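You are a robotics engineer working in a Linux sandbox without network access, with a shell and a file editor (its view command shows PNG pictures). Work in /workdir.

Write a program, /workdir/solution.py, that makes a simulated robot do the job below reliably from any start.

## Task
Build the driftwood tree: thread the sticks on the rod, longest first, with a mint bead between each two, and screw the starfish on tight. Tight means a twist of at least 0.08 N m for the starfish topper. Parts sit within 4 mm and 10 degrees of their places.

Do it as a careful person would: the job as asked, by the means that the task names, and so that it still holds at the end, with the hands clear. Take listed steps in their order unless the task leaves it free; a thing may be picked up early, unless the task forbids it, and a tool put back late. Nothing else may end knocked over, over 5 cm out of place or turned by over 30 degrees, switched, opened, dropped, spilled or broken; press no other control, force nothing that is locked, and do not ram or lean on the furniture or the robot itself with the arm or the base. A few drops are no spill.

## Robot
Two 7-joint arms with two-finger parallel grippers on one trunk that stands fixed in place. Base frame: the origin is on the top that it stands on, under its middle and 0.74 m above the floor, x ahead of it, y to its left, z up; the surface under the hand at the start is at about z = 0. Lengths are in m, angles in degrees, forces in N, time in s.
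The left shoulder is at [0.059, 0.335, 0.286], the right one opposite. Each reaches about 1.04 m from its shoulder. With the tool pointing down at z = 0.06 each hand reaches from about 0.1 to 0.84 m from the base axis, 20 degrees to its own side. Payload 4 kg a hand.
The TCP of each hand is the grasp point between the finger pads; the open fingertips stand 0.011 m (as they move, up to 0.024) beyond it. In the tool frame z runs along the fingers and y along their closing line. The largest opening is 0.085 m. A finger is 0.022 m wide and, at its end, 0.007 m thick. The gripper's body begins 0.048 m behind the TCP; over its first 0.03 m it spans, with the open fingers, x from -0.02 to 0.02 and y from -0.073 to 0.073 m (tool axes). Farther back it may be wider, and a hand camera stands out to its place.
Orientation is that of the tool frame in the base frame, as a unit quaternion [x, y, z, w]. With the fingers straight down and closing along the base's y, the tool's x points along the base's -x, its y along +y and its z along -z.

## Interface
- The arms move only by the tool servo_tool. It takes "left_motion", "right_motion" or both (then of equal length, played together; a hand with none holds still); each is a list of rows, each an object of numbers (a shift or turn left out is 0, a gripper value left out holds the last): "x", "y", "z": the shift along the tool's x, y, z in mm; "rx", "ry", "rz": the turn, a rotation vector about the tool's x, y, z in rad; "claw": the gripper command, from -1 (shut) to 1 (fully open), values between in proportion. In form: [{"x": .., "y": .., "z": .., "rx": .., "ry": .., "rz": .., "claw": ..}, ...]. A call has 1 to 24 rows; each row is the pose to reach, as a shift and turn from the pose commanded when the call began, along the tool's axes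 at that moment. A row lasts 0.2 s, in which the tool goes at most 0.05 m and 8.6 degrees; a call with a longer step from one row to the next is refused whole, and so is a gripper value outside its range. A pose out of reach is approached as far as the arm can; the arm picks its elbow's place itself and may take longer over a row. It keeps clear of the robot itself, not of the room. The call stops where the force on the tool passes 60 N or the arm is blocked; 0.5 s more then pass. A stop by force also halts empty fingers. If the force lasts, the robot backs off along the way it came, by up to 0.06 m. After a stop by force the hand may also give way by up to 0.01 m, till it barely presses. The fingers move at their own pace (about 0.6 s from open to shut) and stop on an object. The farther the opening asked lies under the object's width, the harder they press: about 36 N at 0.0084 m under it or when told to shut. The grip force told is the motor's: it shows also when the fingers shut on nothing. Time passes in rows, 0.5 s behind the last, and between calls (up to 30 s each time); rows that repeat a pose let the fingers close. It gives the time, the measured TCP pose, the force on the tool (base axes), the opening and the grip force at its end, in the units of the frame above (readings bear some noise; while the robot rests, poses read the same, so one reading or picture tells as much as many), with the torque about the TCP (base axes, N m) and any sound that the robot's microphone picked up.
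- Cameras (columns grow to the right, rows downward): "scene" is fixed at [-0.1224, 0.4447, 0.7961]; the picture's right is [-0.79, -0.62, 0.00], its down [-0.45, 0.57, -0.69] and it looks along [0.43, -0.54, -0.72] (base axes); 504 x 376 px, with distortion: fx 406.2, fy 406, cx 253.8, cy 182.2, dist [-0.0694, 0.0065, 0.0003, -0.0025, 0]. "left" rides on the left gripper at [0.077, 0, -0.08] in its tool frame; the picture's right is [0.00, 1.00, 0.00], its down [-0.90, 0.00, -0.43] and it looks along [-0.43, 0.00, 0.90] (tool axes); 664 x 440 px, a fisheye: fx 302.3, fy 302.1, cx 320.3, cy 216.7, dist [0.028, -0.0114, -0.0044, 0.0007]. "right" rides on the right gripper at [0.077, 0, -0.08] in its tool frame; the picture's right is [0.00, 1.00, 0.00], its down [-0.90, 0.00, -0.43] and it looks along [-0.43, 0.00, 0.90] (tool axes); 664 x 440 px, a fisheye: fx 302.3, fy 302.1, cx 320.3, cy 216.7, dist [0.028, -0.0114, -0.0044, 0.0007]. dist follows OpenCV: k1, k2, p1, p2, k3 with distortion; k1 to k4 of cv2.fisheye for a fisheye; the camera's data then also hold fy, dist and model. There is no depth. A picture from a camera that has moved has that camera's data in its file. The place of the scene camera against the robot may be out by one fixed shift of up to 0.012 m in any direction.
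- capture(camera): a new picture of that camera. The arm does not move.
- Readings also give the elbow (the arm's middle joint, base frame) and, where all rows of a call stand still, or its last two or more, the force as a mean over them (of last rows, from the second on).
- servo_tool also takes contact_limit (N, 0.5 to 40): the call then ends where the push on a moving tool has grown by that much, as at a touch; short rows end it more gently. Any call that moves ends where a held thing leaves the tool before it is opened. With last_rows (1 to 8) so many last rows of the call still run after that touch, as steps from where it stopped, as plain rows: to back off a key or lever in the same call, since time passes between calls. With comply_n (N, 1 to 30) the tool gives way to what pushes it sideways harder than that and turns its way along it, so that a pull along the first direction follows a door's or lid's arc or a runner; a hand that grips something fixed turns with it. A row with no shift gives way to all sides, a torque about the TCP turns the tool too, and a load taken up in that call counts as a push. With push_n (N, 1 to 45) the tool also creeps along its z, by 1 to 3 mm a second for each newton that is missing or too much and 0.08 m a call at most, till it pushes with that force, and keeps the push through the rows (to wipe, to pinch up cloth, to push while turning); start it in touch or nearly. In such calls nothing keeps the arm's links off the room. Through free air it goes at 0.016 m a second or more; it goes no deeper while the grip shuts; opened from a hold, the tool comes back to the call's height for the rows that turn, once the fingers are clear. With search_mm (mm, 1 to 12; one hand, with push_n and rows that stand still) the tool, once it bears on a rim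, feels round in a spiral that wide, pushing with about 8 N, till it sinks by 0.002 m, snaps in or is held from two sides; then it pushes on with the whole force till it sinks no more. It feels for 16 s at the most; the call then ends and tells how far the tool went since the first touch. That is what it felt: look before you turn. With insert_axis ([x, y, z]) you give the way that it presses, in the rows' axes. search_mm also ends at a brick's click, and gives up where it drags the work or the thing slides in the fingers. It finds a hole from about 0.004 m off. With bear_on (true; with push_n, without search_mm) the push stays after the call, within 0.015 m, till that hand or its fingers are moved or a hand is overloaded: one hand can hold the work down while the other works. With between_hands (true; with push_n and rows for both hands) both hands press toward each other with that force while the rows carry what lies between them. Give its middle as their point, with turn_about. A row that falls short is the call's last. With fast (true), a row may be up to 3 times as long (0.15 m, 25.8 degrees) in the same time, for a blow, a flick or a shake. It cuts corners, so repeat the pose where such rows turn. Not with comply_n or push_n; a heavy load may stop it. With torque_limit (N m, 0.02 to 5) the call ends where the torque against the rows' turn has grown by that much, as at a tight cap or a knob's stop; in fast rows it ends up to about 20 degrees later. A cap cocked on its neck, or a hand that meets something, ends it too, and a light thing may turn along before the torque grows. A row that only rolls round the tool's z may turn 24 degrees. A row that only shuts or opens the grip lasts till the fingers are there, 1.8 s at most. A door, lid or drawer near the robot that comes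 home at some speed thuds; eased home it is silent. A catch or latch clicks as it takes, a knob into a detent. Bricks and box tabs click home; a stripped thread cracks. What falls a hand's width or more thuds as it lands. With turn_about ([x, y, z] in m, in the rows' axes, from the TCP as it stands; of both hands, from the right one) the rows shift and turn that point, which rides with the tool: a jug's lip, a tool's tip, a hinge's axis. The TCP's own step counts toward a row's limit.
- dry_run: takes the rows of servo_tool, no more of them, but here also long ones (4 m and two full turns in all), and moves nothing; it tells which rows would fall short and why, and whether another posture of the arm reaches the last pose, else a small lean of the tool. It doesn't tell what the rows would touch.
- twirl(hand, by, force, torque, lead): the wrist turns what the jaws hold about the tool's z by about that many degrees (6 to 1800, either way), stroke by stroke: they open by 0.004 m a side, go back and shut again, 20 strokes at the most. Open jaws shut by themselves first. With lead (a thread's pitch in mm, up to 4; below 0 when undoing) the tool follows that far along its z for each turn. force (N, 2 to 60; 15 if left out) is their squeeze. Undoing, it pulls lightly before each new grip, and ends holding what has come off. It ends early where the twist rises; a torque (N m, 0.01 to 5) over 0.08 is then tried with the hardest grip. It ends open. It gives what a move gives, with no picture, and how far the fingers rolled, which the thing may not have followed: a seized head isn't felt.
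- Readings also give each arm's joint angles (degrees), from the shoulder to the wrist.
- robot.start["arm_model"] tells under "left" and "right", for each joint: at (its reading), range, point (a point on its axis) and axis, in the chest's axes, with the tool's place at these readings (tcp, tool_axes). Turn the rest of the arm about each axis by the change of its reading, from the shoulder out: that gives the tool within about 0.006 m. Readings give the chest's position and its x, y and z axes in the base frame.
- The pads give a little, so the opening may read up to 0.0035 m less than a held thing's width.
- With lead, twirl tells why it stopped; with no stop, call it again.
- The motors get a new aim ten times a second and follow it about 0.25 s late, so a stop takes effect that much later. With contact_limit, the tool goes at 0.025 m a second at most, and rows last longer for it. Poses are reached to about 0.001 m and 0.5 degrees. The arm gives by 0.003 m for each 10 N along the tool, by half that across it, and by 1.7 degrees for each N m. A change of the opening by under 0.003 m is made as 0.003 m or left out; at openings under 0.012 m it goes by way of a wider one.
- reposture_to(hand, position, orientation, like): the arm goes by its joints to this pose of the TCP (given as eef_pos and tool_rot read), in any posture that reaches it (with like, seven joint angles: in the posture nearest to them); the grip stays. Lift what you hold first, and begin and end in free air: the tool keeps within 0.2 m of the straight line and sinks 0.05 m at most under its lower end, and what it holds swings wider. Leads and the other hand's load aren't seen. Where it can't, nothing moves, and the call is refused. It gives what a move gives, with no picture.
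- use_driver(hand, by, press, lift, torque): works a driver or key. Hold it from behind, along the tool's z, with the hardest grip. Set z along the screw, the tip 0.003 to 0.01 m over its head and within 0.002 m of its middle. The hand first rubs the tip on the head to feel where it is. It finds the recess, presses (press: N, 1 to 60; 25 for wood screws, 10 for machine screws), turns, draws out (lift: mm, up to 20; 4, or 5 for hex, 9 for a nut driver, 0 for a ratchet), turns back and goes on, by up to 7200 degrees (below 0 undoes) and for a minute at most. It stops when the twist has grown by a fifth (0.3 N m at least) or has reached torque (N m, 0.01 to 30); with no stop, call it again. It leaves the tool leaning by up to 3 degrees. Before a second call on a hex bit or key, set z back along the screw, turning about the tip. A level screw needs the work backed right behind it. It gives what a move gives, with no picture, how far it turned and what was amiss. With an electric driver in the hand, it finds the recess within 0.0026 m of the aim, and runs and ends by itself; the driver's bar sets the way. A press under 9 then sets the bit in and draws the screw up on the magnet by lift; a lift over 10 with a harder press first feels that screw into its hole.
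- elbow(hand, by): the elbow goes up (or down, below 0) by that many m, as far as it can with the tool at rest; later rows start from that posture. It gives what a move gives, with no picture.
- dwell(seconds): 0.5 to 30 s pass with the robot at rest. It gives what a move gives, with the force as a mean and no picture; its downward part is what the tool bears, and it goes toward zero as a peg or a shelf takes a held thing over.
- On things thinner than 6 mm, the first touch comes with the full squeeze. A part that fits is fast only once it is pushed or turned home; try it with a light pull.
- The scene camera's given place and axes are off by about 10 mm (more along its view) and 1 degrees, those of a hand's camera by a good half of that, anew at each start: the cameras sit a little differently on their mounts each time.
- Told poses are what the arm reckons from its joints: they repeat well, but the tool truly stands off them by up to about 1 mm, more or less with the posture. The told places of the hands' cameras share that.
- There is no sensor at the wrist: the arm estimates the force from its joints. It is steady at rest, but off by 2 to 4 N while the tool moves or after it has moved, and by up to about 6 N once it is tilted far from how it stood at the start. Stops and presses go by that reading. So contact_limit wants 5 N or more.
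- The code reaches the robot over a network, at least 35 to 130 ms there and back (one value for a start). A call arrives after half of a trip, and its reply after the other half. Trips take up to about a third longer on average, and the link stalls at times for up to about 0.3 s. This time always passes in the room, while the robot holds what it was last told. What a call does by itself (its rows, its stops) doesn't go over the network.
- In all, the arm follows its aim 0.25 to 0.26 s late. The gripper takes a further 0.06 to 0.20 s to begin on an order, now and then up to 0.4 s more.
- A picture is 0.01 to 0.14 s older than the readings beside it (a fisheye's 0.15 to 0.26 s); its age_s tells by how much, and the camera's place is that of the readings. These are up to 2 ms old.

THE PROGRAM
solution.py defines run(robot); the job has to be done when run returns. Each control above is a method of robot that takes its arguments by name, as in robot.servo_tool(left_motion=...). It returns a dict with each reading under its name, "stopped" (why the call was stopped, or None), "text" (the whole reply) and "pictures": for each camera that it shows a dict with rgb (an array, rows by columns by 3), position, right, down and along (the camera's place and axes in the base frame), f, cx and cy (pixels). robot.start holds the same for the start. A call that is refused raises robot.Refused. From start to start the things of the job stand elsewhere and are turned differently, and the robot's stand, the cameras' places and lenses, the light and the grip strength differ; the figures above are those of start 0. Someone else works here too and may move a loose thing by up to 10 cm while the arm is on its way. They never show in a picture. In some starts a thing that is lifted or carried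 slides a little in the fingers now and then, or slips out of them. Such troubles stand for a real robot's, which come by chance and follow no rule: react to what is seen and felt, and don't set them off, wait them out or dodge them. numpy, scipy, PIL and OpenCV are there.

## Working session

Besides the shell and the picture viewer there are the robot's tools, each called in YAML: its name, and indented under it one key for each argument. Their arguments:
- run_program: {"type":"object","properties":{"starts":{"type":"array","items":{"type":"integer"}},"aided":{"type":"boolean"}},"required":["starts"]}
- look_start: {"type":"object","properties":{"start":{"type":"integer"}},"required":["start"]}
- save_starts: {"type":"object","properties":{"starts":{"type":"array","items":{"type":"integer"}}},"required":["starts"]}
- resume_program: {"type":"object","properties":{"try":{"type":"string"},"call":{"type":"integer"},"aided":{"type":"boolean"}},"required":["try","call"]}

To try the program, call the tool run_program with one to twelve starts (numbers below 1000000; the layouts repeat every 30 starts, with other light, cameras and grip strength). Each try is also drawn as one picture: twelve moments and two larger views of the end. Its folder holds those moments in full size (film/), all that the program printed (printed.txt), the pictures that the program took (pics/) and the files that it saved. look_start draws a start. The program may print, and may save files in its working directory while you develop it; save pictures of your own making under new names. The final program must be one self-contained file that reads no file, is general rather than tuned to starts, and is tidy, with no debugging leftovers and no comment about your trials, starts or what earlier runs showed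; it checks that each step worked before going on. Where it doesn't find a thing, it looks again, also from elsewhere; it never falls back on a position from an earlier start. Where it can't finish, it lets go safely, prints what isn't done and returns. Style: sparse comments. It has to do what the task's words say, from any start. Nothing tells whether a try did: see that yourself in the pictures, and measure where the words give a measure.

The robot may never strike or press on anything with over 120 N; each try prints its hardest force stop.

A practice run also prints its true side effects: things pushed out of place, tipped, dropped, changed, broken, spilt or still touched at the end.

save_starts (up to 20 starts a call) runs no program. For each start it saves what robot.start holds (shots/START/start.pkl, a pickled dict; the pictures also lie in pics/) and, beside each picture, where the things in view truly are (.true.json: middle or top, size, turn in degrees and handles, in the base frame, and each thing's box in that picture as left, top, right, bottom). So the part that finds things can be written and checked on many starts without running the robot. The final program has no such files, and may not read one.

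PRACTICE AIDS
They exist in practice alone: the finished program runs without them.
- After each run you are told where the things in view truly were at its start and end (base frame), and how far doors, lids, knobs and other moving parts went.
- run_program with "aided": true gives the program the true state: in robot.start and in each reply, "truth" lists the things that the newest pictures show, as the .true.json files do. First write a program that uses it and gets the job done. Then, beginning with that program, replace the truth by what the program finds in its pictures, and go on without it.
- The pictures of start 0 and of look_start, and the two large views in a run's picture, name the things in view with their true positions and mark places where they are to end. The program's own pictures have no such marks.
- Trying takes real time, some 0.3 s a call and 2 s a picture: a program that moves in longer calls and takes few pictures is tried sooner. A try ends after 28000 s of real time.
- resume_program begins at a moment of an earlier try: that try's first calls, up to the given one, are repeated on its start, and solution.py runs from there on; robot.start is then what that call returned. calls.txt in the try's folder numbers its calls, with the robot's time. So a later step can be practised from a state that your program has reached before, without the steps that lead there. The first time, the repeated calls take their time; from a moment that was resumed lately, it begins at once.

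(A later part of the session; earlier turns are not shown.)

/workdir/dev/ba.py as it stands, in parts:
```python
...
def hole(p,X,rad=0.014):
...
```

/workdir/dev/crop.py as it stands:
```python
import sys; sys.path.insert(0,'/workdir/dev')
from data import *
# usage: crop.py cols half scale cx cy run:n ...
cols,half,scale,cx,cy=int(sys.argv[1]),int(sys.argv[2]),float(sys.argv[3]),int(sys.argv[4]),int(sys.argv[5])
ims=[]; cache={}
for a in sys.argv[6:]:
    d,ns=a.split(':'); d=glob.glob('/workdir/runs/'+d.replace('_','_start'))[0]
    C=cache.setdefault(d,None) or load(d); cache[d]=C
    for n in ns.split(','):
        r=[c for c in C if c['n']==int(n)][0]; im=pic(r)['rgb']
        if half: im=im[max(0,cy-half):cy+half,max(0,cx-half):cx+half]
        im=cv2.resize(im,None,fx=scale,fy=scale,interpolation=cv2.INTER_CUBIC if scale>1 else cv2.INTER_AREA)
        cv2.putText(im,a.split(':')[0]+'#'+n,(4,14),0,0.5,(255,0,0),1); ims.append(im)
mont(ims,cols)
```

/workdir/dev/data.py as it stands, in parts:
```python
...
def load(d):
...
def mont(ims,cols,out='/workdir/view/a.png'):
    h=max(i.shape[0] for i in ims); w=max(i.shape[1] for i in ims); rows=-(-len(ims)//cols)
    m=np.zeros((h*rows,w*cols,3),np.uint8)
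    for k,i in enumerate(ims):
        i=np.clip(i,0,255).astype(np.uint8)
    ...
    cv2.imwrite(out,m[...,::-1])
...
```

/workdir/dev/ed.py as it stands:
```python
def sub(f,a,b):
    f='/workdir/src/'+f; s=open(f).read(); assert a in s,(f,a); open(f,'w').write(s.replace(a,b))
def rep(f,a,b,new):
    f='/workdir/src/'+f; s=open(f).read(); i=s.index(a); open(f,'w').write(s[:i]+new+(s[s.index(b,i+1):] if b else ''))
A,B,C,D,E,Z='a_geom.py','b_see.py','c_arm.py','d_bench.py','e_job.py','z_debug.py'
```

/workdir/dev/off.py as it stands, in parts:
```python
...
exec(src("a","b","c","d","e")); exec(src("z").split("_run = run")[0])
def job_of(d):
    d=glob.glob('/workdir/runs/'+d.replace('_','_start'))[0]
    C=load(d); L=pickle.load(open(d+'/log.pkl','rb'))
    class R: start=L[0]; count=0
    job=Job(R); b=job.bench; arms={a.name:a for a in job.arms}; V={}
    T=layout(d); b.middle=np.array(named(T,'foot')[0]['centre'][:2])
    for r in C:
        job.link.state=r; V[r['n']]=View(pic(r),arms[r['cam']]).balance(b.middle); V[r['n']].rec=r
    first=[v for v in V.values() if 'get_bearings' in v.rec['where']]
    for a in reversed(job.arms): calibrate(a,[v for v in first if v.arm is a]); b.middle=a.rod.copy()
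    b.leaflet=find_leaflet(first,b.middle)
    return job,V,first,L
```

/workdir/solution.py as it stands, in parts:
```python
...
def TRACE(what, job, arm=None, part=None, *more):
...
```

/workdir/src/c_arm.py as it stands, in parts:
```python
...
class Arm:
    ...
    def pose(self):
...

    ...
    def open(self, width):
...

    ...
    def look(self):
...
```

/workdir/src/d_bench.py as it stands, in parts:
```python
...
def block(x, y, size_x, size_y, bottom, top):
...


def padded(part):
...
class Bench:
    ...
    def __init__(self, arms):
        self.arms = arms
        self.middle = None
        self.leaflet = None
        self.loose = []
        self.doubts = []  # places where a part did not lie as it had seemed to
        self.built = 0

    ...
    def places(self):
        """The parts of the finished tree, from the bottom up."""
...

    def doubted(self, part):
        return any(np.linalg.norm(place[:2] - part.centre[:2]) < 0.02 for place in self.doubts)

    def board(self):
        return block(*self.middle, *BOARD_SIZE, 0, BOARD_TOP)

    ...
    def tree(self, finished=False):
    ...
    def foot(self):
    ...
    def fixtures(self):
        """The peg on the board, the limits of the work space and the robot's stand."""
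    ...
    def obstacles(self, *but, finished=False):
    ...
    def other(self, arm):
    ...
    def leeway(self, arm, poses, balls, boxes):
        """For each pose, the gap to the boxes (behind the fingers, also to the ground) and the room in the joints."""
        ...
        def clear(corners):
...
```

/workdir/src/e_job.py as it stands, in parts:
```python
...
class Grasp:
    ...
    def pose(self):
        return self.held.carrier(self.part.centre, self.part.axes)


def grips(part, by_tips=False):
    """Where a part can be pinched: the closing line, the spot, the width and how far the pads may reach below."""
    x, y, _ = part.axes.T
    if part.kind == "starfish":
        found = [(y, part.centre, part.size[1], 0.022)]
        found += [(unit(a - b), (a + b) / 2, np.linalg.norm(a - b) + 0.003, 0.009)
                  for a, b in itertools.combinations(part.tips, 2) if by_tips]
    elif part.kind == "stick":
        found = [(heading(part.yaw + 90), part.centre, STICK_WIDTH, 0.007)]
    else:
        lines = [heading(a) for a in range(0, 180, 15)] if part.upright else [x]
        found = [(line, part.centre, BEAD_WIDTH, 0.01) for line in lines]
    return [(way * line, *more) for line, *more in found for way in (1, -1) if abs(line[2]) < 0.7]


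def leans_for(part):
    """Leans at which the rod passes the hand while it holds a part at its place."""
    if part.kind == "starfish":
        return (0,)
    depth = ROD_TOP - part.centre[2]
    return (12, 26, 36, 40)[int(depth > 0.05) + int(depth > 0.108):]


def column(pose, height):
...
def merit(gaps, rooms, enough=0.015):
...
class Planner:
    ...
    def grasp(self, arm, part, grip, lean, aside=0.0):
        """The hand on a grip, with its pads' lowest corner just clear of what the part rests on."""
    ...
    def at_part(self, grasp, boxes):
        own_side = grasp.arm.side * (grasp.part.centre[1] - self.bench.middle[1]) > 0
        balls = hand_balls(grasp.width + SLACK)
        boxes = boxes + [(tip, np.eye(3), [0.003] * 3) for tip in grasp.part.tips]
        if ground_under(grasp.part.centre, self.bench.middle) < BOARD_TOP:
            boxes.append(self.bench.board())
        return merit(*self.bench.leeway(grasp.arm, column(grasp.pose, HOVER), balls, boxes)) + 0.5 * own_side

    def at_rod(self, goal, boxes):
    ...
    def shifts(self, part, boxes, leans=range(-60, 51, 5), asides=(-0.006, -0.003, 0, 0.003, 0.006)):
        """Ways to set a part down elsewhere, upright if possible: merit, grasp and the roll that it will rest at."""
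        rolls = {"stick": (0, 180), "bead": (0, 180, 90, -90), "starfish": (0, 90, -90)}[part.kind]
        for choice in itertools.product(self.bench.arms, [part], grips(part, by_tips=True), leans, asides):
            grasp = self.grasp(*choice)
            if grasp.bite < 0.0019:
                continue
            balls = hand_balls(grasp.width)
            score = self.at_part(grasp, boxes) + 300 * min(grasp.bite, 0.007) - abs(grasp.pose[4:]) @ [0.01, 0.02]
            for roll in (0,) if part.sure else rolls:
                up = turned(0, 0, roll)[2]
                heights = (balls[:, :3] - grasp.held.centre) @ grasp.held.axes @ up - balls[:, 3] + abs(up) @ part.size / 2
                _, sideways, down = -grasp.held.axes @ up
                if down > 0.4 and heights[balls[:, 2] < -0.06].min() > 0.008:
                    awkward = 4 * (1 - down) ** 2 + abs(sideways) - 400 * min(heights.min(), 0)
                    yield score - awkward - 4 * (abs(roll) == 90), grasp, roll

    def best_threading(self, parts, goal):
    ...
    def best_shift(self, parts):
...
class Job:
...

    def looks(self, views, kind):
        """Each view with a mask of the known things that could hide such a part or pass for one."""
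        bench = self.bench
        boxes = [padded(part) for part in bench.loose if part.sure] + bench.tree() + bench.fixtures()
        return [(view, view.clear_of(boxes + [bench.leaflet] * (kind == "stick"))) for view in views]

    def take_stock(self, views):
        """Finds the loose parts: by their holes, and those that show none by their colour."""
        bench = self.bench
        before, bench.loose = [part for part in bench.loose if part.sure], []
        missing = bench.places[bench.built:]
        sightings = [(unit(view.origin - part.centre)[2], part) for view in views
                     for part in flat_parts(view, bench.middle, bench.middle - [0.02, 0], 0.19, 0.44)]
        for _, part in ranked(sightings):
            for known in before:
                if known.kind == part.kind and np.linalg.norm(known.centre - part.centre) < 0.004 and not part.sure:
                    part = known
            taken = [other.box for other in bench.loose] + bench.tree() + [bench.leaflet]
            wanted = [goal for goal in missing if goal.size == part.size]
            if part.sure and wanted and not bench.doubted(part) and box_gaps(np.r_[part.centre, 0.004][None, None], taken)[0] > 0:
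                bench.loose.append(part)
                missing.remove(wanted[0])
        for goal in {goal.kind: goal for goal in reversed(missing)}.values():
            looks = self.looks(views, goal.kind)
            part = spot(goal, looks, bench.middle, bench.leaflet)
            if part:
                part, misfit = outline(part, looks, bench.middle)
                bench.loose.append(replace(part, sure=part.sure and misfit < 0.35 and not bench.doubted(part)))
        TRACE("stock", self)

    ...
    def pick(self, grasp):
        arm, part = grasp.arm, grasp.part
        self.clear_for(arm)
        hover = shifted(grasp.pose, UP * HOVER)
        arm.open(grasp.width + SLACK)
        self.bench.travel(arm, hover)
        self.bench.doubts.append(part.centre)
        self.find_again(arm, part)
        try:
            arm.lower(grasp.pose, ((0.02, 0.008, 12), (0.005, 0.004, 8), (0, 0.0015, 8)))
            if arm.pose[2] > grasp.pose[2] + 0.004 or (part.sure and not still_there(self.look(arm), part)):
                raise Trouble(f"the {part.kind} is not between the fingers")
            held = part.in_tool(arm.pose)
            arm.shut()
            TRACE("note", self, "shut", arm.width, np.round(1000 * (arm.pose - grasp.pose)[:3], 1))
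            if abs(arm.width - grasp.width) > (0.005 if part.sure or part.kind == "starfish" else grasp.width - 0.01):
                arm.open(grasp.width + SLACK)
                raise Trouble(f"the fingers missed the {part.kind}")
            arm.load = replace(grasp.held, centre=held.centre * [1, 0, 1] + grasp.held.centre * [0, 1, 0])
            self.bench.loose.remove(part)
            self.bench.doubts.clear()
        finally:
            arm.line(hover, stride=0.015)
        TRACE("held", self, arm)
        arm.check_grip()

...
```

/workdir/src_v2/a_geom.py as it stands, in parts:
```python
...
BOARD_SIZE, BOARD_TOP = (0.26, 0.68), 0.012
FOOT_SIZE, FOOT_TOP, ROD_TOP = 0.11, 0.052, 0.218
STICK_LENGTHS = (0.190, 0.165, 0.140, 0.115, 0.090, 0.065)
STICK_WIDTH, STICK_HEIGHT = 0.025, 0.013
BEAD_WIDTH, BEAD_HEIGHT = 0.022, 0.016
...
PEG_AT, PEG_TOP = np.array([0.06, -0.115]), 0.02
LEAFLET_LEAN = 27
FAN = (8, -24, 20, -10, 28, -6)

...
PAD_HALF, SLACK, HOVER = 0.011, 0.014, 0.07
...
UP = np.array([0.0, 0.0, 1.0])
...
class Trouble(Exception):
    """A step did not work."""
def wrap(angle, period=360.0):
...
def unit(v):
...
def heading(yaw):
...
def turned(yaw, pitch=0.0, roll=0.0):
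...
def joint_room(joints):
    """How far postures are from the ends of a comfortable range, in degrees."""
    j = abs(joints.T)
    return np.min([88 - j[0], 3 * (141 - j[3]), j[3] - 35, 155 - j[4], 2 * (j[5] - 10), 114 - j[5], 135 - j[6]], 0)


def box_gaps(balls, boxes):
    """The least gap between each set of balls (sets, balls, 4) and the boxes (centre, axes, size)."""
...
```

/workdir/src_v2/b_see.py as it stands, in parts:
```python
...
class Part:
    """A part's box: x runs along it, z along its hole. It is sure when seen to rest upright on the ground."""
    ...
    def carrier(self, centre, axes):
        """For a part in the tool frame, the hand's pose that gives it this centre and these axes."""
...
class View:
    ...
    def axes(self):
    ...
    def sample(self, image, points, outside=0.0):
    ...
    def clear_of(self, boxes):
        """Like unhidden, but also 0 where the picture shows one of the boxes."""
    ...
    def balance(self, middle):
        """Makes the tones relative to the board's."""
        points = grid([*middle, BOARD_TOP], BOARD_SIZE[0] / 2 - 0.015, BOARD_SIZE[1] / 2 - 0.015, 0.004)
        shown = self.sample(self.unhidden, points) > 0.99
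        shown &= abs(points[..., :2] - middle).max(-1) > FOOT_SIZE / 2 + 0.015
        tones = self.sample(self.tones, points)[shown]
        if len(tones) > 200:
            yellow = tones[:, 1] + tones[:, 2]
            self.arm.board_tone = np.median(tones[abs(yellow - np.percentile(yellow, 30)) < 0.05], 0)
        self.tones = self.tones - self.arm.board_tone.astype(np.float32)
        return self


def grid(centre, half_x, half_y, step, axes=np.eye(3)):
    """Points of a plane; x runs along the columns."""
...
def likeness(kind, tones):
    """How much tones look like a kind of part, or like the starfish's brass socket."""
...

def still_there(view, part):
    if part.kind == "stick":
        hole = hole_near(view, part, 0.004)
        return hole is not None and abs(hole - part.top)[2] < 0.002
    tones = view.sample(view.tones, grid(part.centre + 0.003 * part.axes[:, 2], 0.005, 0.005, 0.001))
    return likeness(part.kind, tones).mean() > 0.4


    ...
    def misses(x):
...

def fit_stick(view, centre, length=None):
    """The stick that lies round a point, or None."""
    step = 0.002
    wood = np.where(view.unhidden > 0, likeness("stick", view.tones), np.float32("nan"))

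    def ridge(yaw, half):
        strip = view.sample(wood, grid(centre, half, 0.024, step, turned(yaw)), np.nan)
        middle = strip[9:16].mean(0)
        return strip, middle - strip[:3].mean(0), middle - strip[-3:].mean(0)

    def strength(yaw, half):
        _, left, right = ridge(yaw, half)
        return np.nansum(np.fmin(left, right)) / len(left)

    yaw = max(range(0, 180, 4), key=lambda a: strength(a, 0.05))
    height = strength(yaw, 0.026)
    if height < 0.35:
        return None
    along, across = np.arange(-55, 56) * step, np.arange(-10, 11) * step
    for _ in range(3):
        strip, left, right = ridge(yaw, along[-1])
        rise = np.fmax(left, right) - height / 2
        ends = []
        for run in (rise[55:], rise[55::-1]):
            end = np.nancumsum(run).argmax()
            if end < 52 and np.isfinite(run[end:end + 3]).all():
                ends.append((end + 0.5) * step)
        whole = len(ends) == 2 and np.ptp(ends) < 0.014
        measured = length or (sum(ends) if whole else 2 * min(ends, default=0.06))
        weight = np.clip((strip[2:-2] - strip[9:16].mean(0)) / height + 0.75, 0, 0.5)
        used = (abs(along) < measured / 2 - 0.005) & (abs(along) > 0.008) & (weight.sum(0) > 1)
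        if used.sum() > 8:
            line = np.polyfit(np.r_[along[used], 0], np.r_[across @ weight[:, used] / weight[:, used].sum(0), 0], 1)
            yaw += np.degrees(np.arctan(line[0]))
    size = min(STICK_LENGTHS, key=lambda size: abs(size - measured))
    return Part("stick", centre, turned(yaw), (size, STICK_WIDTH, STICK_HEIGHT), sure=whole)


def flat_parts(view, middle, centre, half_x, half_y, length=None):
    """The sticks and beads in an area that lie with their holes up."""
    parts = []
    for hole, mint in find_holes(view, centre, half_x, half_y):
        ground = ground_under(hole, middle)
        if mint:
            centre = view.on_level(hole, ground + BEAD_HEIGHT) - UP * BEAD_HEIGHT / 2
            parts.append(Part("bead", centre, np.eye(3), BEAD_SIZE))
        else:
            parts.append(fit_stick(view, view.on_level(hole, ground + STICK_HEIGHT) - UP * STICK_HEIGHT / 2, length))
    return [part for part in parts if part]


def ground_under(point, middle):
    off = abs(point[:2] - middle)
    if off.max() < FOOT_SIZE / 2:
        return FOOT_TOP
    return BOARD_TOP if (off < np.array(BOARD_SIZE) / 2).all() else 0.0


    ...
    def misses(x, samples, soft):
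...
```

```bash
cd /workdir && python3 dev/lg.py runs/022_start82 346 353 x | cut -c1-210;  python3 dev/lg.py runs/022_start82 447 454 x | cut -c1-210; python3 dev/lg.py runs/022_start73 226 232 x | cut -c1-210; python3 dev/lg.py runs/022_start82 222 235 0.14 | cut -c1-230
```

```text
346 servo bring_to_rod/pick/open r t706.0 n1 [319.1  73.9 264.6] [110  26   0] w35.2 F[-0.6, 0.9, -0.2] 
347 servo pick/travel/follow r t708.5 n10 [ 339.2 -232.3  110.9] [105  26   0] w35.2 F[-0.6, 1.6, 1.3] 
348 captu bring_to_rod/pick/find_again
349 servo <genexpr>/line/follow r t711.9 n7 [ 340.1 -231.1   59. ] [105  26   0] w35.2 F[-1.1, 0.8, 0.7] 
350 servo <genexpr>/line/follow r t713.3 n4 [ 340.3 -231.5   44.8] [105  26   0] w35.2 F[-1.3, 0.8, 0.7] 
351 servo <genexpr>/line/follow r t714.6 n4 [ 340.2 -231.4   40. ] [105  26   0] w35.2 F[-1.3, 1.2, 0.8] 
352 captu add_layer/bring_to_rod/pick
353 servo pick/line/follow r t716.8 n5 [ 338.4 -230.9  109.4] [105  26   0] w35.2 F[-0.1, 0.0, -0.7] 
447 servo pick/travel/follow r t904.0 n14 [ 391.5 -277.9  178. ] [-179   14    0] w35.5 F[0.6, -0.5, 1.2] 
448 servo pick/travel/follow r t907.1 n13 [ 400.6 -199.7  110.3] [105  26   0] w35.5 F[-0.3, -0.6, -0.3] 
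449 captu bring_to_rod/pick/find_again
450 servo <genexpr>/line/follow r t910.3 n7 [ 401.2 -198.6   59.5] [105  26   0] w35.5 F[-1.7, -0.3, 0.6] 
451 servo <genexpr>/line/follow r t911.7 n4 [ 402.  -199.4   44.2] [105  26   0] w35.5 F[-0.9, 0.4, 0.6] 
452 servo <genexpr>/line/follow r t913.0 n4 [ 401.8 -198.5   39.8] [105  26   0] w35.5 F[-0.5, 0.6, 0.4] 
453 captu add_layer/bring_to_rod/pick
454 servo pick/line/follow r t915.2 n5 [ 401.3 -199.6  109.5] [105  26   0] w35.5 F[0.2, 1.2, -0.1] 
226 servo pick/travel/follow r t516.1 n9 [ 299.5 -214.   109.2] [-120   26    0] w36.5 F[1.5, -2.6, 1.9] 
227 captu bring_to_rod/pick/find_again
228 servo <genexpr>/line/follow r t519.3 n7 [ 300.3 -215.    59.7] [-120   26    0] w36.5 F[1.2, -2.1, 1.2] 
229 servo <genexpr>/line/follow r t520.7 n4 [ 300.2 -214.2   44.7] [-120   26    0] w36.5 F[1.2, -2.0, 0.7] 
230 servo <genexpr>/line/follow r t522.1 n4 [ 299.3 -214.8   39.5] [-120   26    0] w36.5 F[-0.8, -3.7, 0.7] 
231 captu add_layer/bring_to_rod/pick
232 servo pick/line/follow r t524.4 n5 [ 300.6 -214.2  109.7] [-120   26    0] w36.5 F[1.2, -2.7, 0.1] 
222 servo bring_to_rod/travel/follow l t463.6 n14 [319.2  75.  265.4] [110  26   0] w24.1 F[1.1, 0.4, -1.0]  T[0.316, 0.081, 0.245] 109.0 1
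223 servo <genexpr>/line/follow l t465.2 n5 [320.2  75.7 251.1] [110  26   0] w24.1 F[3.2, 1.1, -0.3]  T[0.316, 0.082, 0.23] 109.0 0
226 servo <genexpr>/line/follow l t469.1 n15 [319.2  75.2 249.9] [110  26   0] w10.0 F[1.2, 1.1, -0.4] FAKE the held thing left the tool  T[0.226, 0.02, 0.019] 140.0 180
227 servo add_layer/regain/open l t470.3 n1 [319.2  75.3 249.9] [110  26   0] w59.6 F[1.2, 1.2, -0.5]  T[0.226, 0.02, 0.019] 140.0 180
228 servo <genexpr>/line/follow l t471.1 n1 [319.8  74.8 242.8] [110  26   0] w59.6 F[1.2, 0.6, -0.6]  T[0.226, 0.02, 0.019] 140.0 180
229 servo <genexpr>/line/follow l t473.5 n9 [319.2  75.8 235.5] [110  26   0] w59.6 F[1.8, -1.1, -1.0]  T[0.226, 0.02, 0.019] 140.0 180
230 servo add_layer/regain/open l t474.7 n1 [319.4  75.9 235.3] [110  26   0] w15.5 F[0.9, -1.0, -1.3]  T[0.226, 0.02, 0.019] 140.0 180
231 servo add_layer/regain/open l t475.9 n1 [319.4  76.  235.2] [110  26   0] w59.9 F[0.9, -1.0, -1.3]  T[0.226, 0.02, 0.019] 140.0 180
232 servo <genexpr>/line/follow l t480.0 n12 [319.   75.2 144.5] [110  26   0] w59.9 F[2.6, 0.7, -2.6]  T[0.226, 0.02, 0.019] 140.0 180
233 servo <genexpr>/line/follow l t482.2 n8 [319.6  75.4 137.9] [110  26   0] w59.9 F[2.0, -0.2, -1.7]  T[0.226, 0.02, 0.019] 140.0 180
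234 servo add_layer/regain/open l t483.4 n1 [319.6  75.3 137.9] [110  26   0] w15.2 F[1.9, -0.2, -1.6]  T[0.226, 0.02, 0.019] 140.0 180
235 servo add_layer/line/follow l t484.9 n5 [319.9  75.6 265.8] [110  26   0] w15.2 F[2.8, -0.2, -1.8]  T[0.226, 0.02, 0.019] 140.0 180
```

```bash
cd /workdir && python3 dev/crop.py 3 130 1.3 320 220 022_82:348,449 022_73:227 022_82:352,453 022_73:231
```

```text
(no output)
```

View /workdir/view/a.png

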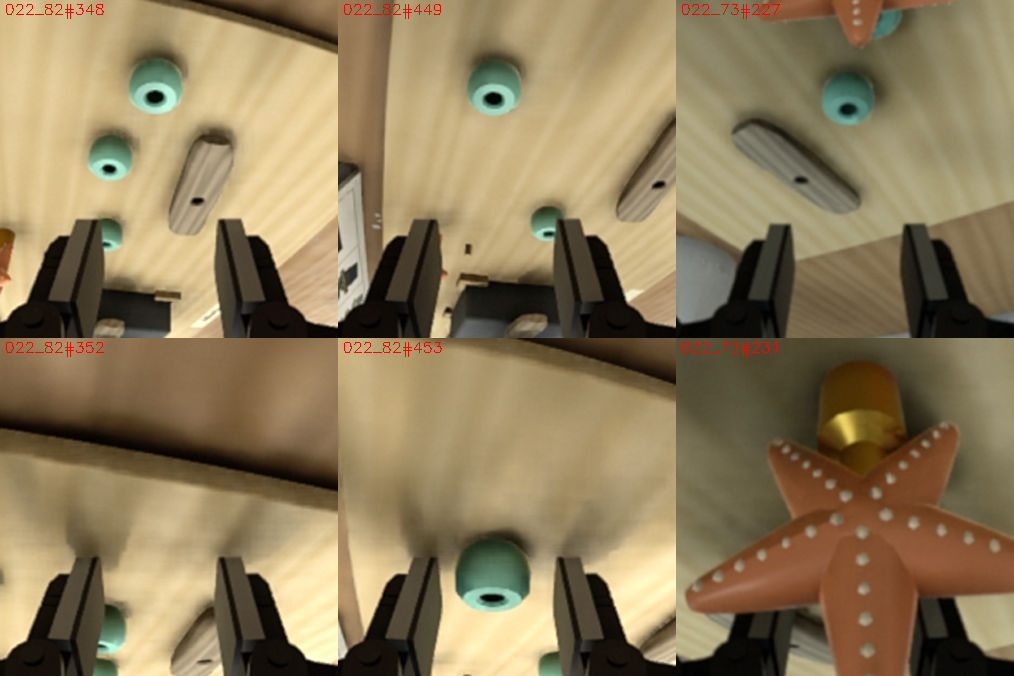

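```bash
cd /workdir/dev && cat > t11.py <<'E'
from off import *
job,V,first,L=job_of('022_82')
for n in (449,453):
    v=V[n]; T=[t for t in v.rec['truth'] if 'bead' in t['name']]
    t=min(T,key=lambda t:np.linalg.norm(np.array(t['centre'][:2])-v.pose[:2]))
    c=np.array(t['centre']); foot=[t for l in L for t in l.get('truth',[]) if 'foot' in t['name']][0]['centre']
    c[:2]+=v.arm.rod-foot[:2]
    tones=v.sample(v.tones,grid(c+0.003*UP,0.005,0.005,0.001))
    print(n,c,tones.mean((0,1)),tones.std((0,1)),likeness('bead',tones).mean(), v.sample(v.tones,grid(c*[1,1,0]+[0,-0.03,0.012],0.005,0.005,0.001)).mean((0,1)))
E
timeout 300 python3 t11.py
```

```text
449 [ 0.4  -0.19  0.02] [-0.54 -0.47  0.11] [0.79 0.15 0.08] 0.8467265 [-0.18  0.01 -0.01]
453 [ 0.4  -0.19  0.02] [ 0.73 -0.41  0.01] [0.12 0.02 0.02] 0.24591254 [ 0.99  0.04 -0.09]
```

```bash
cd /workdir/dev && cat t9.py; echo ------; cat t10.py; echo -----; cat p2.py; ls ../runs | tr '\n' ' '
```

```text
from off import *
import sys,time
for d in sys.argv[1:]:
    job,V,first,L=job_of(d); t=time.time(); print(d,[(x['centre'],x['yaw'],x['tilt']) for x in named(layout(d.replace('_','start')),'starfish')]); job.take_stock(first); print('   t',round(time.time()-t,1))
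------
from off import *
np.set_printoptions(suppress=True,linewidth=200)
BB=pickle.load(open('bench.pkl','rb'))
def bj(d):
    m,lf,loose,st=BB[d]
    class R: start=st; count=0
    job=Job(R); b=job.bench; b.middle=m; b.leaflet=lf; b.loose=[Part(*p) for p in loose]
    for a in job.arms: a.rod=m.copy()
    return job
CASES=(('019_78',[((427.6,75.3,27.6),(80,14,57)),((426,74.6,27.5),(74,22,54)),((384.2,-110,19.2),(148,-10,94))]),('019_80',[((478.9,-123.2,25.1),(80,16,58)),((475.4,-111.7,8.5),(149,9,95))]))
if __name__=='__main__':
  for d,poses in CASES:
    job=bj(d); b=job.bench; P=job.planner
    p=[p for p in b.loose if p.kind=='starfish'][0]
    for c,e in poses:
        p.centre=np.array(c)/1000; p.axes=turned(*e); print(c,e); b.leaflet=(b.leaflet[0]+[0.017*(c[2]<10),0,0],*b.leaflet[1:])
        t=time.time(); o=ranked(P.shifts(p,b.obstacles(p))); print(len(o),time.time()-t)
        for sc,g,roll in o[:3]:
            q=P.resting_place(g.arm,g.held,g.width,roll,p)
            print(round(sc,2),g.arm.name,np.round(g.pose[3:]),round(g.width,3),round(g.bite*1000,1),roll,q and (np.round((q.centre[:2]-b.middle)*1000),np.round(g.held.carrier(q.centre,q.axes)[3:])))
-----
from p1 import *
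import time,sys
np.set_printoptions(suppress=True,linewidth=200)
for s in map(int,sys.argv[1:]):
    job,T=mkjob(s); b=job.bench; P=job.planner; out=[]; t0=time.time()
    st=named(T,'starfish')[0]
    if st['tilt']>20:
        p=[p for p in b.loose if p.kind=='starfish'][0]; y=wrap(st['yaw']-90,180)+90; p.axes=turned(y,0,st['tilt']); p.sure=False
        if s==18: p.centre=np.array([.4266,.075,.0263]); p.axes=turned(74,23,54)
    for n,k in enumerate([11]+list(range(12))):
        goal=b.places[k]; o=None
        for attempt in range(4):
            parts=[p for p in b.loose if p.size==goal.size]
            parts=[p for p in parts if p.sure] or parts
            o=P.best_threading(parts,goal) if parts[0].sure else []
            if o: break
            try:
                t1=time.time()
                g,roll=P.best_shift(parts); q=P.resting_place(g.arm,g.held,g.width,roll,g.part); b.loose.remove(g.part); b.loose.append(q)
                out.append('[R%d %s w%d %s roll%d-> %s %s %.0fs]'%(k,g.arm.name[0],g.width*1000,np.round(g.pose[3:]),roll,np.round((q.centre[:2]-b.middle)*1000),np.round(g.held.carrier(q.centre,q.axes)[3:]),time.time()-t1))
                q.sure=abs(roll)!=90
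            except Trouble as e: out.append('FAIL%d'%k); break
        if n==0: continue
        if o:
            sc,g,yaw=o[0]; p=g.part
            if attempt or k==11 or sc<3.5: out.append('%d:%s%d/%d>%d(%.1f)'%(k,g.arm.name[0],g.pose[3]%360,round(g.pose[4]),round(yaw)%360,sc))
        else: p=parts[0]
        b.loose.remove(p); b.built+=1
    print(s,b.middle,' '.join(out),round(time.time()-t0,1),flush=True)
003_start18 004_start5 005_start5 006_start5 007_start5 008_start5 009_start5 010_start5 011_start5 012_start20 013_start20 014_start18 015_start0 016_start32 016_start39 016_start41 016_start42 016_start44 016_start48 016_start49 016_start53 016_start57 016_start59 017_start61 017_start63 017_start64 017_start66 018_start61 018_start69 018_start75 018_start78 019_start61 019_start63 019_start78 019_start80 020_start63 021_start62 021_start65 021_start78 021_start80 022_start73 022_start82 022_start87 022_start88 023_start87 023_start88 024_start88 
```

```bash
cd /workdir/dev && cat > cache.py <<'E'
from off import *
C={}
if os.path.exists('cal.pkl'): C=pickle.load(open('cal.pkl','rb'))
for d in sys.argv[1:]:
    job,V,first,L=job_of(d); b=job.bench
    C[d]=(b.middle,b.leaflet,[(a.mount,a.rod) for a in job.arms])
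pickle.dump(C,open('cal.pkl','wb'))
E
python3 - <<'E'
s=open('off.py').read()
s=s.replace("""    for a in reversed(job.arms): calibrate""","""    if key in CAL:
        b.middle,b.leaflet,arms=CAL[key]
        for a,(a.mount,a.rod) in zip(job.arms,arms): pass
        return job,V,first,L
    for a in reversed(job.arms): calibrate""").replace("def job_of(d):\n","CAL=pickle.load(open('/workdir/dev/cal.pkl','rb')) if os.path.exists('/workdir/dev/cal.pkl') else {}\ndef job_of(d):\n    key=d\n")
open('off.py','w').write(s)
E
cat > t12.py <<'E'
from off import *
from collections import Counter
cnt=Counter(); errs={k:[] for k in STICK_LENGTHS}; errn=[]
for d in CAL:
    job,V,first,L=job_of(d); b=job.bench
    foot=[t for l in L for t in l.get('truth',[]) if 'foot' in t['name']][0]['centre']
    for n,v in V.items():
        w=v.rec['where']
        T=[t for t in v.rec.get('truth',[]) if 'stick' in t['name'] and t['centre'][2]<0.021 and t['tilt']%180<3]
        if 'find_again' in w:
            for t in T:
                c=np.array(t['centre'])
                if np.linalg.norm(c[:2]-v.pose[:2])<0.025:
                    ln=min(STICK_LENGTHS,key=lambda s:abs(s-t['size'][0]))
                    ps=[p for p in flat_parts(v,b.middle,c[:2],0.02,0.02,ln) if np.linalg.norm(p.centre-c)<0.01]
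                    errn.append((ln,round(wrap(ps[0].yaw-t['yaw'],180)) if ps else None))
            continue
        if 'pick' in w and 'survey' not in w or n%2: continue
        for p in flat_parts(v,b.middle,b.middle-[0.02,0],0.19,0.44):
            if p.kind!='stick' or box_gaps(np.r_[p.centre,0.004][None,None],[b.leaflet])[0]<0 or np.linalg.norm(p.centre[:2]-b.middle)<0.05: continue
            t=min(T,key=lambda t:np.linalg.norm(t['centre']-p.centre),default=None)
            if t is None or np.linalg.norm(t['centre']-p.centre)>0.01:
                cnt['false sure' if p.sure else 'false']+=1
                if p.sure: print('false',d,n,p.centre[:2]-b.middle,p.size[0])
            elif not p.sure: cnt['unsure']+=1
            elif abs(p.size[0]-t['size'][0])>0.01: cnt['wrong']+=1; print('wrong',d,n,p.size[0],t['size'][0],round(unit(v.origin-p.centre)[2],2))
            else: cnt['ok']+=1; errs[p.size[0]].append(wrap(p.yaw-t['yaw'],180))
print(cnt)
for k,e in errs.items(): print(k,len(e),np.percentile(e,[0,5,50,95,100]),[x for l,x in errn if l==k])
E
timeout 500 python3 cache.py 019_61 020_63 021_62 021_65 021_78 021_80 022_73 022_82 022_87 022_88 >/dev/null; time timeout 400 python3 t12.py
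```

```text
Counter()Traceback (most recent call last):
  File "/workdir/dev/cache.py", line 5, in <module>
    job,V,first,L=job_of(d); b=job.bench
                  ~~~~~~^^^
  File "/workdir/dev/off.py", line 8, in job_of
    C=load(d); L=pickle.load(open(d+'/log.pkl','rb'))
  File "/workdir/dev/data.py", line 3, in load
    L=pickle.load(open(d+'/log.pkl','rb'))
                  ~~~~^^^^^^^^^^^^^^^^^^^
FileNotFoundError: [Errno 2] No such file or directory: '/workdir/runs/020_start63/log.pkl'
Traceback (most recent call last):
  File "/workdir/dev/t12.py", line 29, in <module>
    for k,e in errs.items(): print(k,len(e),np.percentile(e,[0,5,50,95,100]),[x for l,x in errn if l==k])
                                            ~~~~~~~~~~~~~^^^^^^^^^^^^^^^^^^^
IndexError: index -1 is out of bounds for axis 0 with size 0

real	0m0.253s
user	0m0.383s
sys	0m0.032s
```

```bash
cd /workdir/dev && timeout 250 python3 cache.py 019_61 021_62 021_65 021_78 021_80 022_73 022_82 022_87 022_88 2>&1 | tail -3; time timeout 300 python3 t12.py 2>&1 | tail -40
```

```text
wrong 021_80 24 0.14 0.165 0.83
wrong 021_80 112 0.14 0.165 0.64
wrong 022_88 60 0.09 0.115 0.63
wrong 022_88 124 0.09 0.115 0.65
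wrong 022_88 164 0.09 0.115 0.63
wrong 022_88 238 0.09 0.115 0.64
Counter({'ok': 428, 'unsure': 147, 'wrong': 6})
0.19 44 [-1.11  0.82  1.17  1.54  1.69] [2, 1, 2, 1, 1, 2, 2, 2, 2, 2]
0.165 44 [-0.21  0.26  1.56  2.14  2.77] [1, 1, 1, 1, 1, 1, 1, 2, 2, 2, None, None, None]
0.14 67 [-3.11 -2.7   1.33  1.75  2.09] [1, 0, 1, 1, 0, 1, 1, -3, -3, -1, 1]
0.115 54 [-0.38  0.37  1.04  1.99  3.06] [1, 1, 1, 0, 1, 1, 0, 1, 1, 1, 0]
0.09 100 [-1.95  0.22  1.05  1.56  3.79] [0, 1, 0, 1, 1, 1, 1, 1, 0]
0.065 119 [-8.3  -2.   -1.23 -0.55 -0.27] [0, -1, 0, -1, -1, -1, 0, -1]
real	0m50.623s
user	0m51.342s
sys	0m0.748s
```

```bash
cd /workdir && python3 - <<'E'
import sys; sys.path.insert(0,'dev')
from ed import *
rep(B,"def fit_stick(","def flat_parts(",'''def fit_stick(view, centre, length=None):
    """The stick that lies round a hole, or None."""
    step = 0.002
    wood = np.where(view.unhidden > 0, likeness("stick", view.tones), np.float32("nan"))

    def strip_at(yaw, half):
        return view.sample(wood, grid(centre, half, 0.024, step, turned(yaw)), np.nan)

    def alone(strip):
        """Leaves out the neighbours: they have no twin across the hole."""
        return np.fmin(strip, strip[::-1, ::-1])

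    def ridge(strip, worse_or_better):
        return worse_or_better(*(strip[9:16].mean(0) - side.mean(0) for side in (strip[:3], strip[-3:])))

    def strength(yaw, half):
        rise = ridge(alone(strip_at(yaw, half)), np.fmin)
        return np.nansum(rise) / len(rise)

    yaw = max(range(0, 180, 4), key=lambda a: strength(a, 0.05))
    height = strength(yaw, 0.026)
    if height < 0.3:
        return None
    along, across = np.arange(-55, 56) * step, np.arange(-10, 11) * step
    for _ in range(3):
        strip = strip_at(yaw, along[-1])
        rise = ridge(strip, np.fmax) - height / 2
        ends = []
        for run in (rise[55:], rise[55::-1]):
            end = np.nancumsum(run).argmax()
            if end < 52 and np.isfinite(run[end:end + 3]).all():
                ends.append((end + 0.5) * step)
        whole = len(ends) == 2 and np.ptp(ends) < 0.014
        measured = length or (sum(ends) if whole else 2 * min(ends, default=0.06))
        strip = alone(strip)
        weight = np.clip((strip[2:-2] - strip[9:16].mean(0)) / height + 0.75, 0, 0.5)
        used = (abs(along) < measured / 2 - 0.005) & (abs(along) > 0.008) & (weight.sum(0) > 1)
        if used.sum() > 8:
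            line = np.polyfit(along[used], across @ weight[:, used] / weight[:, used].sum(0), 1)
            yaw += np.degrees(np.arctan(line[0]))
    size = min(STICK_LENGTHS, key=lambda size: abs(size - measured))
    return Part("stick", centre, turned(yaw), (size, STICK_WIDTH, STICK_HEIGHT), sure=whole)


''')
sub(B,'''        shown &= abs(points[..., :2] - middle).max(-1) > FOOT_SIZE / 2 + 0.015
''','''        shown &= abs(points[..., :2] - middle).max(-1) > FOOT_SIZE / 2 + 0.015
        shown &= unit(self.origin - points)[..., 2] > 0.35
''')
E
cd dev; time timeout 300 python3 t12.py 2>&1 | tail -40; python3 t11.py
```

```text
wrong 021_80 112 0.14 0.165 0.64
wrong 021_80 172 0.14 0.165 0.76
wrong 022_73 320 0.09 0.065 0.69
wrong 022_88 60 0.09 0.115 0.63
wrong 022_88 124 0.09 0.115 0.65
wrong 022_88 164 0.09 0.115 0.63
wrong 022_88 238 0.09 0.115 0.64
Counter({'ok': 461, 'unsure': 141, 'wrong': 7, 'false': 2})
0.19 43 [0.65 0.78 1.06 1.82 1.97] [2, 1, 2, 1, 2, 2, 2, 2, 1, 1]
0.165 59 [-2.17 -1.91  1.4   1.8   3.11] [1, 0, 1, 1, 1, 1, 1, 1, 1, 1, -1, -2, -1]
0.14 66 [-1.85 -1.5   1.3   2.    2.34] [1, 0, 1, 1, 0, 1, 1, -2, -1, -1, 1]
0.115 55 [-1.93 -0.69  0.37  0.98  1.17] [0, 0, 0, 0, 1, 1, -2, 1, 0, 0, 0]
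0.09 114 [0.32 0.63 1.29 1.91 2.61] [1, 2, 0, 2, 2, 1, 1, 2, 1]
0.065 124 [-4.34 -3.55 -1.28  0.34  2.82] [1, 0, 0, 1, -1, 0, 1, 0]
449 [ 0.4  -0.19  0.02] [-0.54 -0.47  0.12] [0.79 0.15 0.08] 0.8483177 [-0.18  0.   -0.01]
453 [ 0.4  -0.19  0.02] [-0.21 -0.45  0.11] [0.12 0.02 0.02] 1.0 [ 0.05 -0.    0.01]
real	0m51.411s
user	0m52.112s
sys	0m0.773s
```

```bash
cd /workdir/dev && cat > t13.py <<'E'
from off import *
ims=[]
for d in ('022_88','022_73','021_62','021_80'):
    job,V,first,L=job_of(d); v=first[4]
    g=grid([*job.bench.middle,BOARD_TOP],0.15,0.15,0.001)
    ims.append(v.sample(np.array(v.picture['rgb']),g))
mont(ims,4)
E
timeout 200 python3 t13.py
```

```text
(no output)
```

View /workdir/view/a.png

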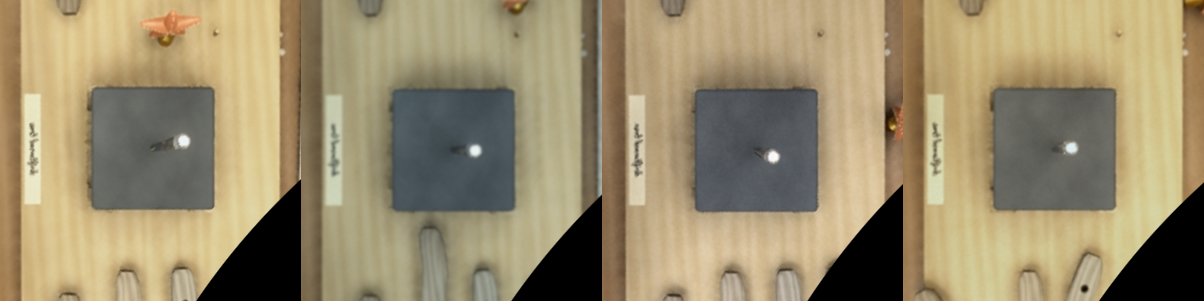

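```bash
cd /workdir && python3 - <<'E'
import sys; sys.path.insert(0,'dev')
from ed import *
sub(A,"LEAFLET_LEAN = 27\n","LABEL_AT, LABEL_SIZE = np.array([-0.117, 0]), (0.022, 0.12)\nLEAFLET_LEAN = 27\n")
sub(A,'''    return np.min([88 - j[0], 3 * (141 - j[3]), j[3] - 35, 155 - j[4], 2 * (j[5] - 10), 114 - j[5], 135 - j[6]], 0)''',
'''    return np.min([88 - j[0], 2 * (joints[:, 1] + 34), 3 * (141 - j[3]), j[3] - 35,
                   155 - j[4], 2 * (j[5] - 10), 114 - j[5], 135 - j[6]], 0)''')
rep(B,"def still_there(","    if part.kind ==",'''def still_there(view, part, boxes):
    """False only where the view shows the part's place, unhidden by the boxes, without it."""
    if view.sample(view.clear_of(boxes), grid(part.top, 0.006, 0.006, 0.003)).min() < 1:
        return True
''')
sub(B,"worse_or_better","choose")
sub(D,'''        self.doubts = []  # places where a part did not lie as it had seemed to
''','''        self.misses = []  # the grasps that have failed since the last one that worked
''')
rep(D,"    def doubted(","    def board(",'''    def doubted(self, part):
        return any(np.linalg.norm(miss.part.centre[:2] - part.centre[:2]) < 0.015 for miss in self.misses)

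''')
rep(E,"def grips(","def leans_for",'''def grips(part, anywhere=False):
    """Where a part can be pinched: the closing line, the spot, the width and how far the pads may reach below."""
    x, y, _ = part.axes.T
    if part.kind == "starfish":
        found = [(y, part.centre, part.size[1], 0.022)]
        found += [(unit(a - b), (a + b) / 2, np.linalg.norm(a - b) + 0.003, 0.009)
                  for a, b in itertools.combinations(part.tips, 2) if anywhere]
    elif part.kind == "stick":
        offsets = np.linspace(-1, 1, 7) * (part.size[0] / 2 - 0.012) if anywhere else [0]
        found = [(heading(part.yaw + 90), part.centre + offset * x, STICK_WIDTH, 0.007) for offset in offsets]
    else:
        lines = [heading(a) for a in range(0, 180, 15)] if part.upright else [x]
        found = [(line, part.centre, BEAD_WIDTH, 0.01) for line in lines]
    return [(way * line, *more) for line, *more in found for way in (1, -1) if abs(line[2]) < 0.7]


''')
sub(E,"grips(part, by_tips=True)","grips(part, anywhere=True)")
sub(E,'''            score = self.at_part(grasp, boxes) + 300 * min(grasp.bite, 0.007) - abs(grasp.pose[4:]) @ [0.01, 0.02]
''','''            score = self.at_part(grasp, boxes) + 300 * min(grasp.bite, 0.007) - abs(grasp.pose[4:]) @ [0.01, 0.02]
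            score -= 15 * np.linalg.norm(choice[2][1] - part.centre) * (part.kind == "stick")
''')
sub(E,'''        return merit(*self.bench.leeway(grasp.arm, column(grasp.pose, HOVER), balls, boxes)) + 0.5 * own_side
''','''        failures = sum(grasp.resembles(miss) for miss in self.bench.misses)
        return merit(*self.bench.leeway(grasp.arm, column(grasp.pose, HOVER), balls, boxes)) + 0.5 * own_side - 0.7 * failures
''')
sub(E,'''        return self.held.carrier(self.part.centre, self.part.axes)
''','''        return self.held.carrier(self.part.centre, self.part.axes)

    def resembles(self, other):
        change = self.pose - other.pose
        return np.linalg.norm(change[:2]) < 0.018 and abs(wrap(change[3], 180)) < 25
''')
sub(E,"        self.bench.doubts.append(part.centre)\n","        self.bench.misses.append(grasp)\n")
sub(E,"self.bench.doubts.clear()","self.bench.misses.clear()")
sub(E,'''            if arm.pose[2] > grasp.pose[2] + 0.004 or (part.sure and not still_there(self.look(arm), part)):
                raise Trouble(f"the {part.kind} is not between the fingers")
''','''            if arm.pose[2] > grasp.pose[2] + 0.004:
                raise Trouble(f"the fingers met something beside the {part.kind}")
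            if part.sure and not still_there(self.look(arm), part, self.bench.obstacles(part)):
                raise Trouble(f"the {part.kind} is not between the fingers")
''')
sub(E,'''(0.005 if part.sure or part.kind == "starfish" else grasp.width - 0.01)''','''(0.006 if part.sure or part.kind == "starfish" else grasp.width - 0.01)''')
rep(E,"    def looks(self","        for goal in {goal.kind",'''    def looks(self, views, kind):
        """Each view with a mask of the known things that could hide such a part or pass for one."""
        bench = self.bench
        boxes = [padded(part) for part in bench.loose if part.sure] + bench.tree() + bench.fixtures()
        if kind == "stick":
            boxes += [bench.leaflet, block(*bench.middle + LABEL_AT, *LABEL_SIZE, 0, BOARD_TOP)]
        return [(view, view.clear_of(boxes)) for view in views]

    def take_stock(self, views):
        """Finds the loose parts: by their holes, else where they were, else by their colour."""
        bench = self.bench
        seen = parts_with_holes(views, bench.middle)
        covered = [part for part in bench.loose if part.sure and part.kind == "stick" and any(shows(view, part) for view in views)]
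        missing, bench.loose = bench.places[bench.built:], []
        for part in seen + covered:
            taken = [other.box for other in bench.loose if part in seen] + bench.tree() + [bench.leaflet]
            wanted = [goal for goal in missing if goal.size == part.size]
            if wanted and not bench.doubted(part) and box_gaps(np.r_[part.centre, 0.004][None, None], taken)[0] > 0:
                bench.loose.append(part)
                missing.remove(wanted[0])
''')
sub(B,"def ground_under(",'''def parts_with_holes(views, middle):
    """Every whole sighting of a flat part; first those that the most and the steepest views agree on."""
    sightings = [(unit(view.origin - part.centre)[2] ** 6, part) for view in views
                 for part in flat_parts(view, middle, middle - [0.02, 0], 0.19, 0.44) if part.sure]

    def support(weight, part):
        return weight + sum(more for more, other in sightings
                            if other.size == part.size and np.linalg.norm(other.centre - part.centre) < 0.008)

    return [part for _, part in sorted(sightings, key=lambda sighting: -support(*sighting))]


def shows(view, part):
    points = grid(part.top, part.size[0] / 2 - 0.008, part.size[1] / 2 - 0.005, 0.002, part.axes)
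    return likeness(part.kind, view.sample(view.tones, points)).mean() > 0.75


def ground_under(''')
E
cd dev && cat > t14.py <<'E'
from off import *
# replay the stock-taking of a run and compare with the truth
def rounds(V,L):
    ns=[n for n,v in V.items() if 'look_round' in v.rec['where']]; out=[]
    for n in ns:
        if out and all('look_round' in l['where'] or 'survey' in l['where'] for l in L if out[-1][-1]<l['n']<n) and not (V[n].arm.name=='left' and V[out[-1][-1]].arm.name=='right'): out[-1].append(n)
        else: out.append([n])
    return out
if __name__=='__main__':
  import io,contextlib
  for d in sys.argv[1:]:
    job,V,first,L=job_of(d); b=job.bench
    foot=np.array([t for l in L for t in l.get('truth',[]) if 'foot' in t['name']][0]['centre'])
    for ns in [[v.rec['n'] for v in first]]+rounds(V,L):
        T={tuple(t['centre']):t for n in ns for t in V[n].rec['truth'] if any(k in t['name'] for k in ('stick','bead','star'))}.values()
        on=[t for t in T if np.linalg.norm((t['centre']-foot)[:2])<0.005]; b.built=len(on)
        with contextlib.redirect_stdout(io.StringIO()): job.take_stock([V[n] for n in ns])
        s=[]
        for t in T:
            if t in on: continue
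            ps=[p for p in b.loose if p.kind in t['name'] and abs(p.size[0]-t['size'][0])<0.012 and np.linalg.norm(p.centre-t['centre'])<0.012]
            if not ps: s.append(('MISSED',t['size'][0],t['centre'],t['tilt']))
            elif not ps[0].sure or np.linalg.norm(ps[0].centre-t['centre'])>0.004: s.append(('rough',ps[0].sure,t['size'][0],np.round(1000*(ps[0].centre-t['centre'])),t['tilt']))
        print(d,ns[-1],b.built,len(b.loose),*s)
E
timeout 550 python3 t14.py 022_88 022_73 2>&1 | tail -30
```

```text
022_88 27 0 12
022_88 63 0 12
022_88 130 2 10
022_88 170 2 10
022_88 207 2 10
022_88 238 2 10
022_73 26 0 12
022_73 60 0 12
022_73 188 5 7
022_73 252 7 5
022_73 286 7 5
022_73 320 7 5
022_73 352 8 4
022_73 375 8 4
022_73 410 8 4
022_73 463 9 3
022_73 541 11 1
022_73 577 11 1
```

```bash
cd /workdir/dev && cat > t15.py <<'E'
from t14 import *
job,V,first,L=job_of('022_88'); b=job.bench; b.built=2
job.take_stock([V[n] for n in rounds(V,L)[1]])
P=job.planner; goal=b.places[2]; parts=[p for p in b.loose if p.size==goal.size]
print(P.best_threading(parts,goal))
t=time.time(); g,roll=P.best_shift(parts); print(time.time()-t,g.arm.name,g.pose,g.part.centre,g.bite)
E
timeout 200 python3 t15.py; (timeout 560 python3 p2.py $(seq 0 14) > /tmp/p2a.txt 2>&1 &) ; timeout 360 python3 p2.py $(seq 15 29) > /tmp/p2b.txt 2>&1; cat /tmp/p2a.txt /tmp/p2b.txt | cut -c1-250 | grep -v "^[0-9]* \[[^R]*$"
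```

```text
  fit starfish [367.3 -47.9  44. ] [31.  0.  0.] True misfit 0.17
  #0 stock bea22(57,-168) bea22(94,-211) bea22(94,-271) bea22(39,-295) sta54(99,-79) sti65(33,149) sti90(-17,-235) sti115(-84,199) sti140(89,204) sti165(-44,-212)
[]
2.8760452270507812 right [  0.22  -0.11   0.04 -88.86  10.     0.  ] [ 0.22 -0.18  0.02] 0.004398583478263548
2 [0.27 0.08] [R11 r w54 [177.  -0.   0.] roll0-> [ 100. -100.] [180.  -0.   0.] 4s] [R6 r w25 [-87.  -0.   0.] roll0-> [-40. 260.] [-150.   -0.    0.] 4s] 6:l210/26>260(5.7) 11:r270/0>270(6.3) 10.6
5 [0.27 0.03] [R11 r w54 [-87.  -0.   0.] roll0-> [ 100. -100.] [180.  -0.   0.] 4s] 11:r270/0>270(6.3) 6.8
9 [ 0.27 -0.02] [R11 r w54 [176.  -0.   0.] roll0-> [ 100. -100.] [-180.   -0.    0.] 4s] 11:r270/0>270(6.3) 6.7
11 [ 0.27 -0.07] [R11 r w16 [97. 10.  0.] roll0-> [100. -80.] [-150.   10.    0.] 4s] 11:r210/0>270(6.0) 6.7
13 [ 0.27 -0.02] [R0 r w25 [-93.  -0.   0.] roll0-> [-20. 240.] [-90.  -0.   0.] 3s] 0:l89/36>98(4.4) 11:r158/0>270(4.4) 5.9
15 [0.27 0.03] [R2 l w25 [111.  -0.   0.] roll0-> [-100. -140.] [-180.   -0.    0.] 4s] 2:l180/36>246(5.4) [R6 r w25 [-125.   -0.    0.] roll0-> [ 40. 260.] [-0. -0.  0.] 4s] 6:l180/26>260(6.0) 11:r279/0>270(6.2) 9.9
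16 [0.27 0.08] [R6 r w25 [-87.  -0.   0.] roll0-> [-40. 260.] [-150.   -0.    0.] 4s] 6:l210/26>260(5.7) 11:l226/0>90(5.1) 6.2
18 [0.27 0.03] [R11 l w34 [136.  -0.   0.] roll0-> [100.  40.] [177. -37. -47.] 5s] 11:l119/0>90(6.1) 7.6
20 [0.32 0.03] [R11 r w34 [143.  14. -16.] roll0-> [100.  80.] [-150.  -33.  -41.] 6s] 11:l149/0>90(6.0) 8.3
21 [0.27 0.03] [R11 r w16 [-75.  -5.   0.] roll0-> [100. -80.] [-150.   -5.    0.] 4s] 11:r210/0>270(6.0) 6.6
22 [0.32 0.08] [R11 r w16 [-106.   -0.    0.] roll0-> [100. -80.] [-165.   -0.    0.] 4s] [R6 r w25 [-81.  -0.   0.] roll0-> [-100.  220.] [-135.   -0.    0.] 4s] 6:l225/36>260(6.0) 11:r195/0>270(6.0) 10.3
23 [0.27 0.08] [R6 r w25 [-87.  -0.   0.] roll0-> [-40. 260.] [-150.   -0.    0.] 4s] 6:l210/26>260(5.7) 11:r244/0>270(6.1) 6.2
25 [0.27 0.03] [R11 r w16 [-91.  -0.   0.] roll0-> [100. -80.] [-165.   -0.    0.] 4s] [R6 r w25 [-121.   -0.    0.] roll0-> [ 40. 260.] [ 0. -0.  0.] 4s] 6:l180/26>260(6.0) 11:r195/0>270(6.0) 10.2
27 [0.37 0.13] [R11 r w16 [-101.   -5.    0.] roll0-> [-100.  -80.] [-15.  -5.  -0.] 4s] 11:r345/0>270(6.0) 6.5
28 [0.27 0.03] [R11 r w16 [176.  -0.   0.] roll0-> [100. -80.] [-165.   -0.    0.] 4s] 11:r195/0>270(6.0) 6.6
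29 [0.27 0.08] [R6 r w25 [-87.  -0.   0.] roll0-> [-40. 260.] [-150.   -0.    0.] 4s] 6:l210/26>260(5.7) 11:r256/0>270(6.2) 6.2
```

```bash
cd /workdir && cat > mk.sh <<'E'
#!/bin/bash
cd /workdir
if [ "$1" = final ]; then cat src/[a-e]_*.py | grep -v '^ *TRACE(' > solution.py; else cat src/*.py > solution.py; fi
python3 -m py_compile solution.py && wc -l solution.py
E
./mk.sh
```

```text
1580 solution.py
```

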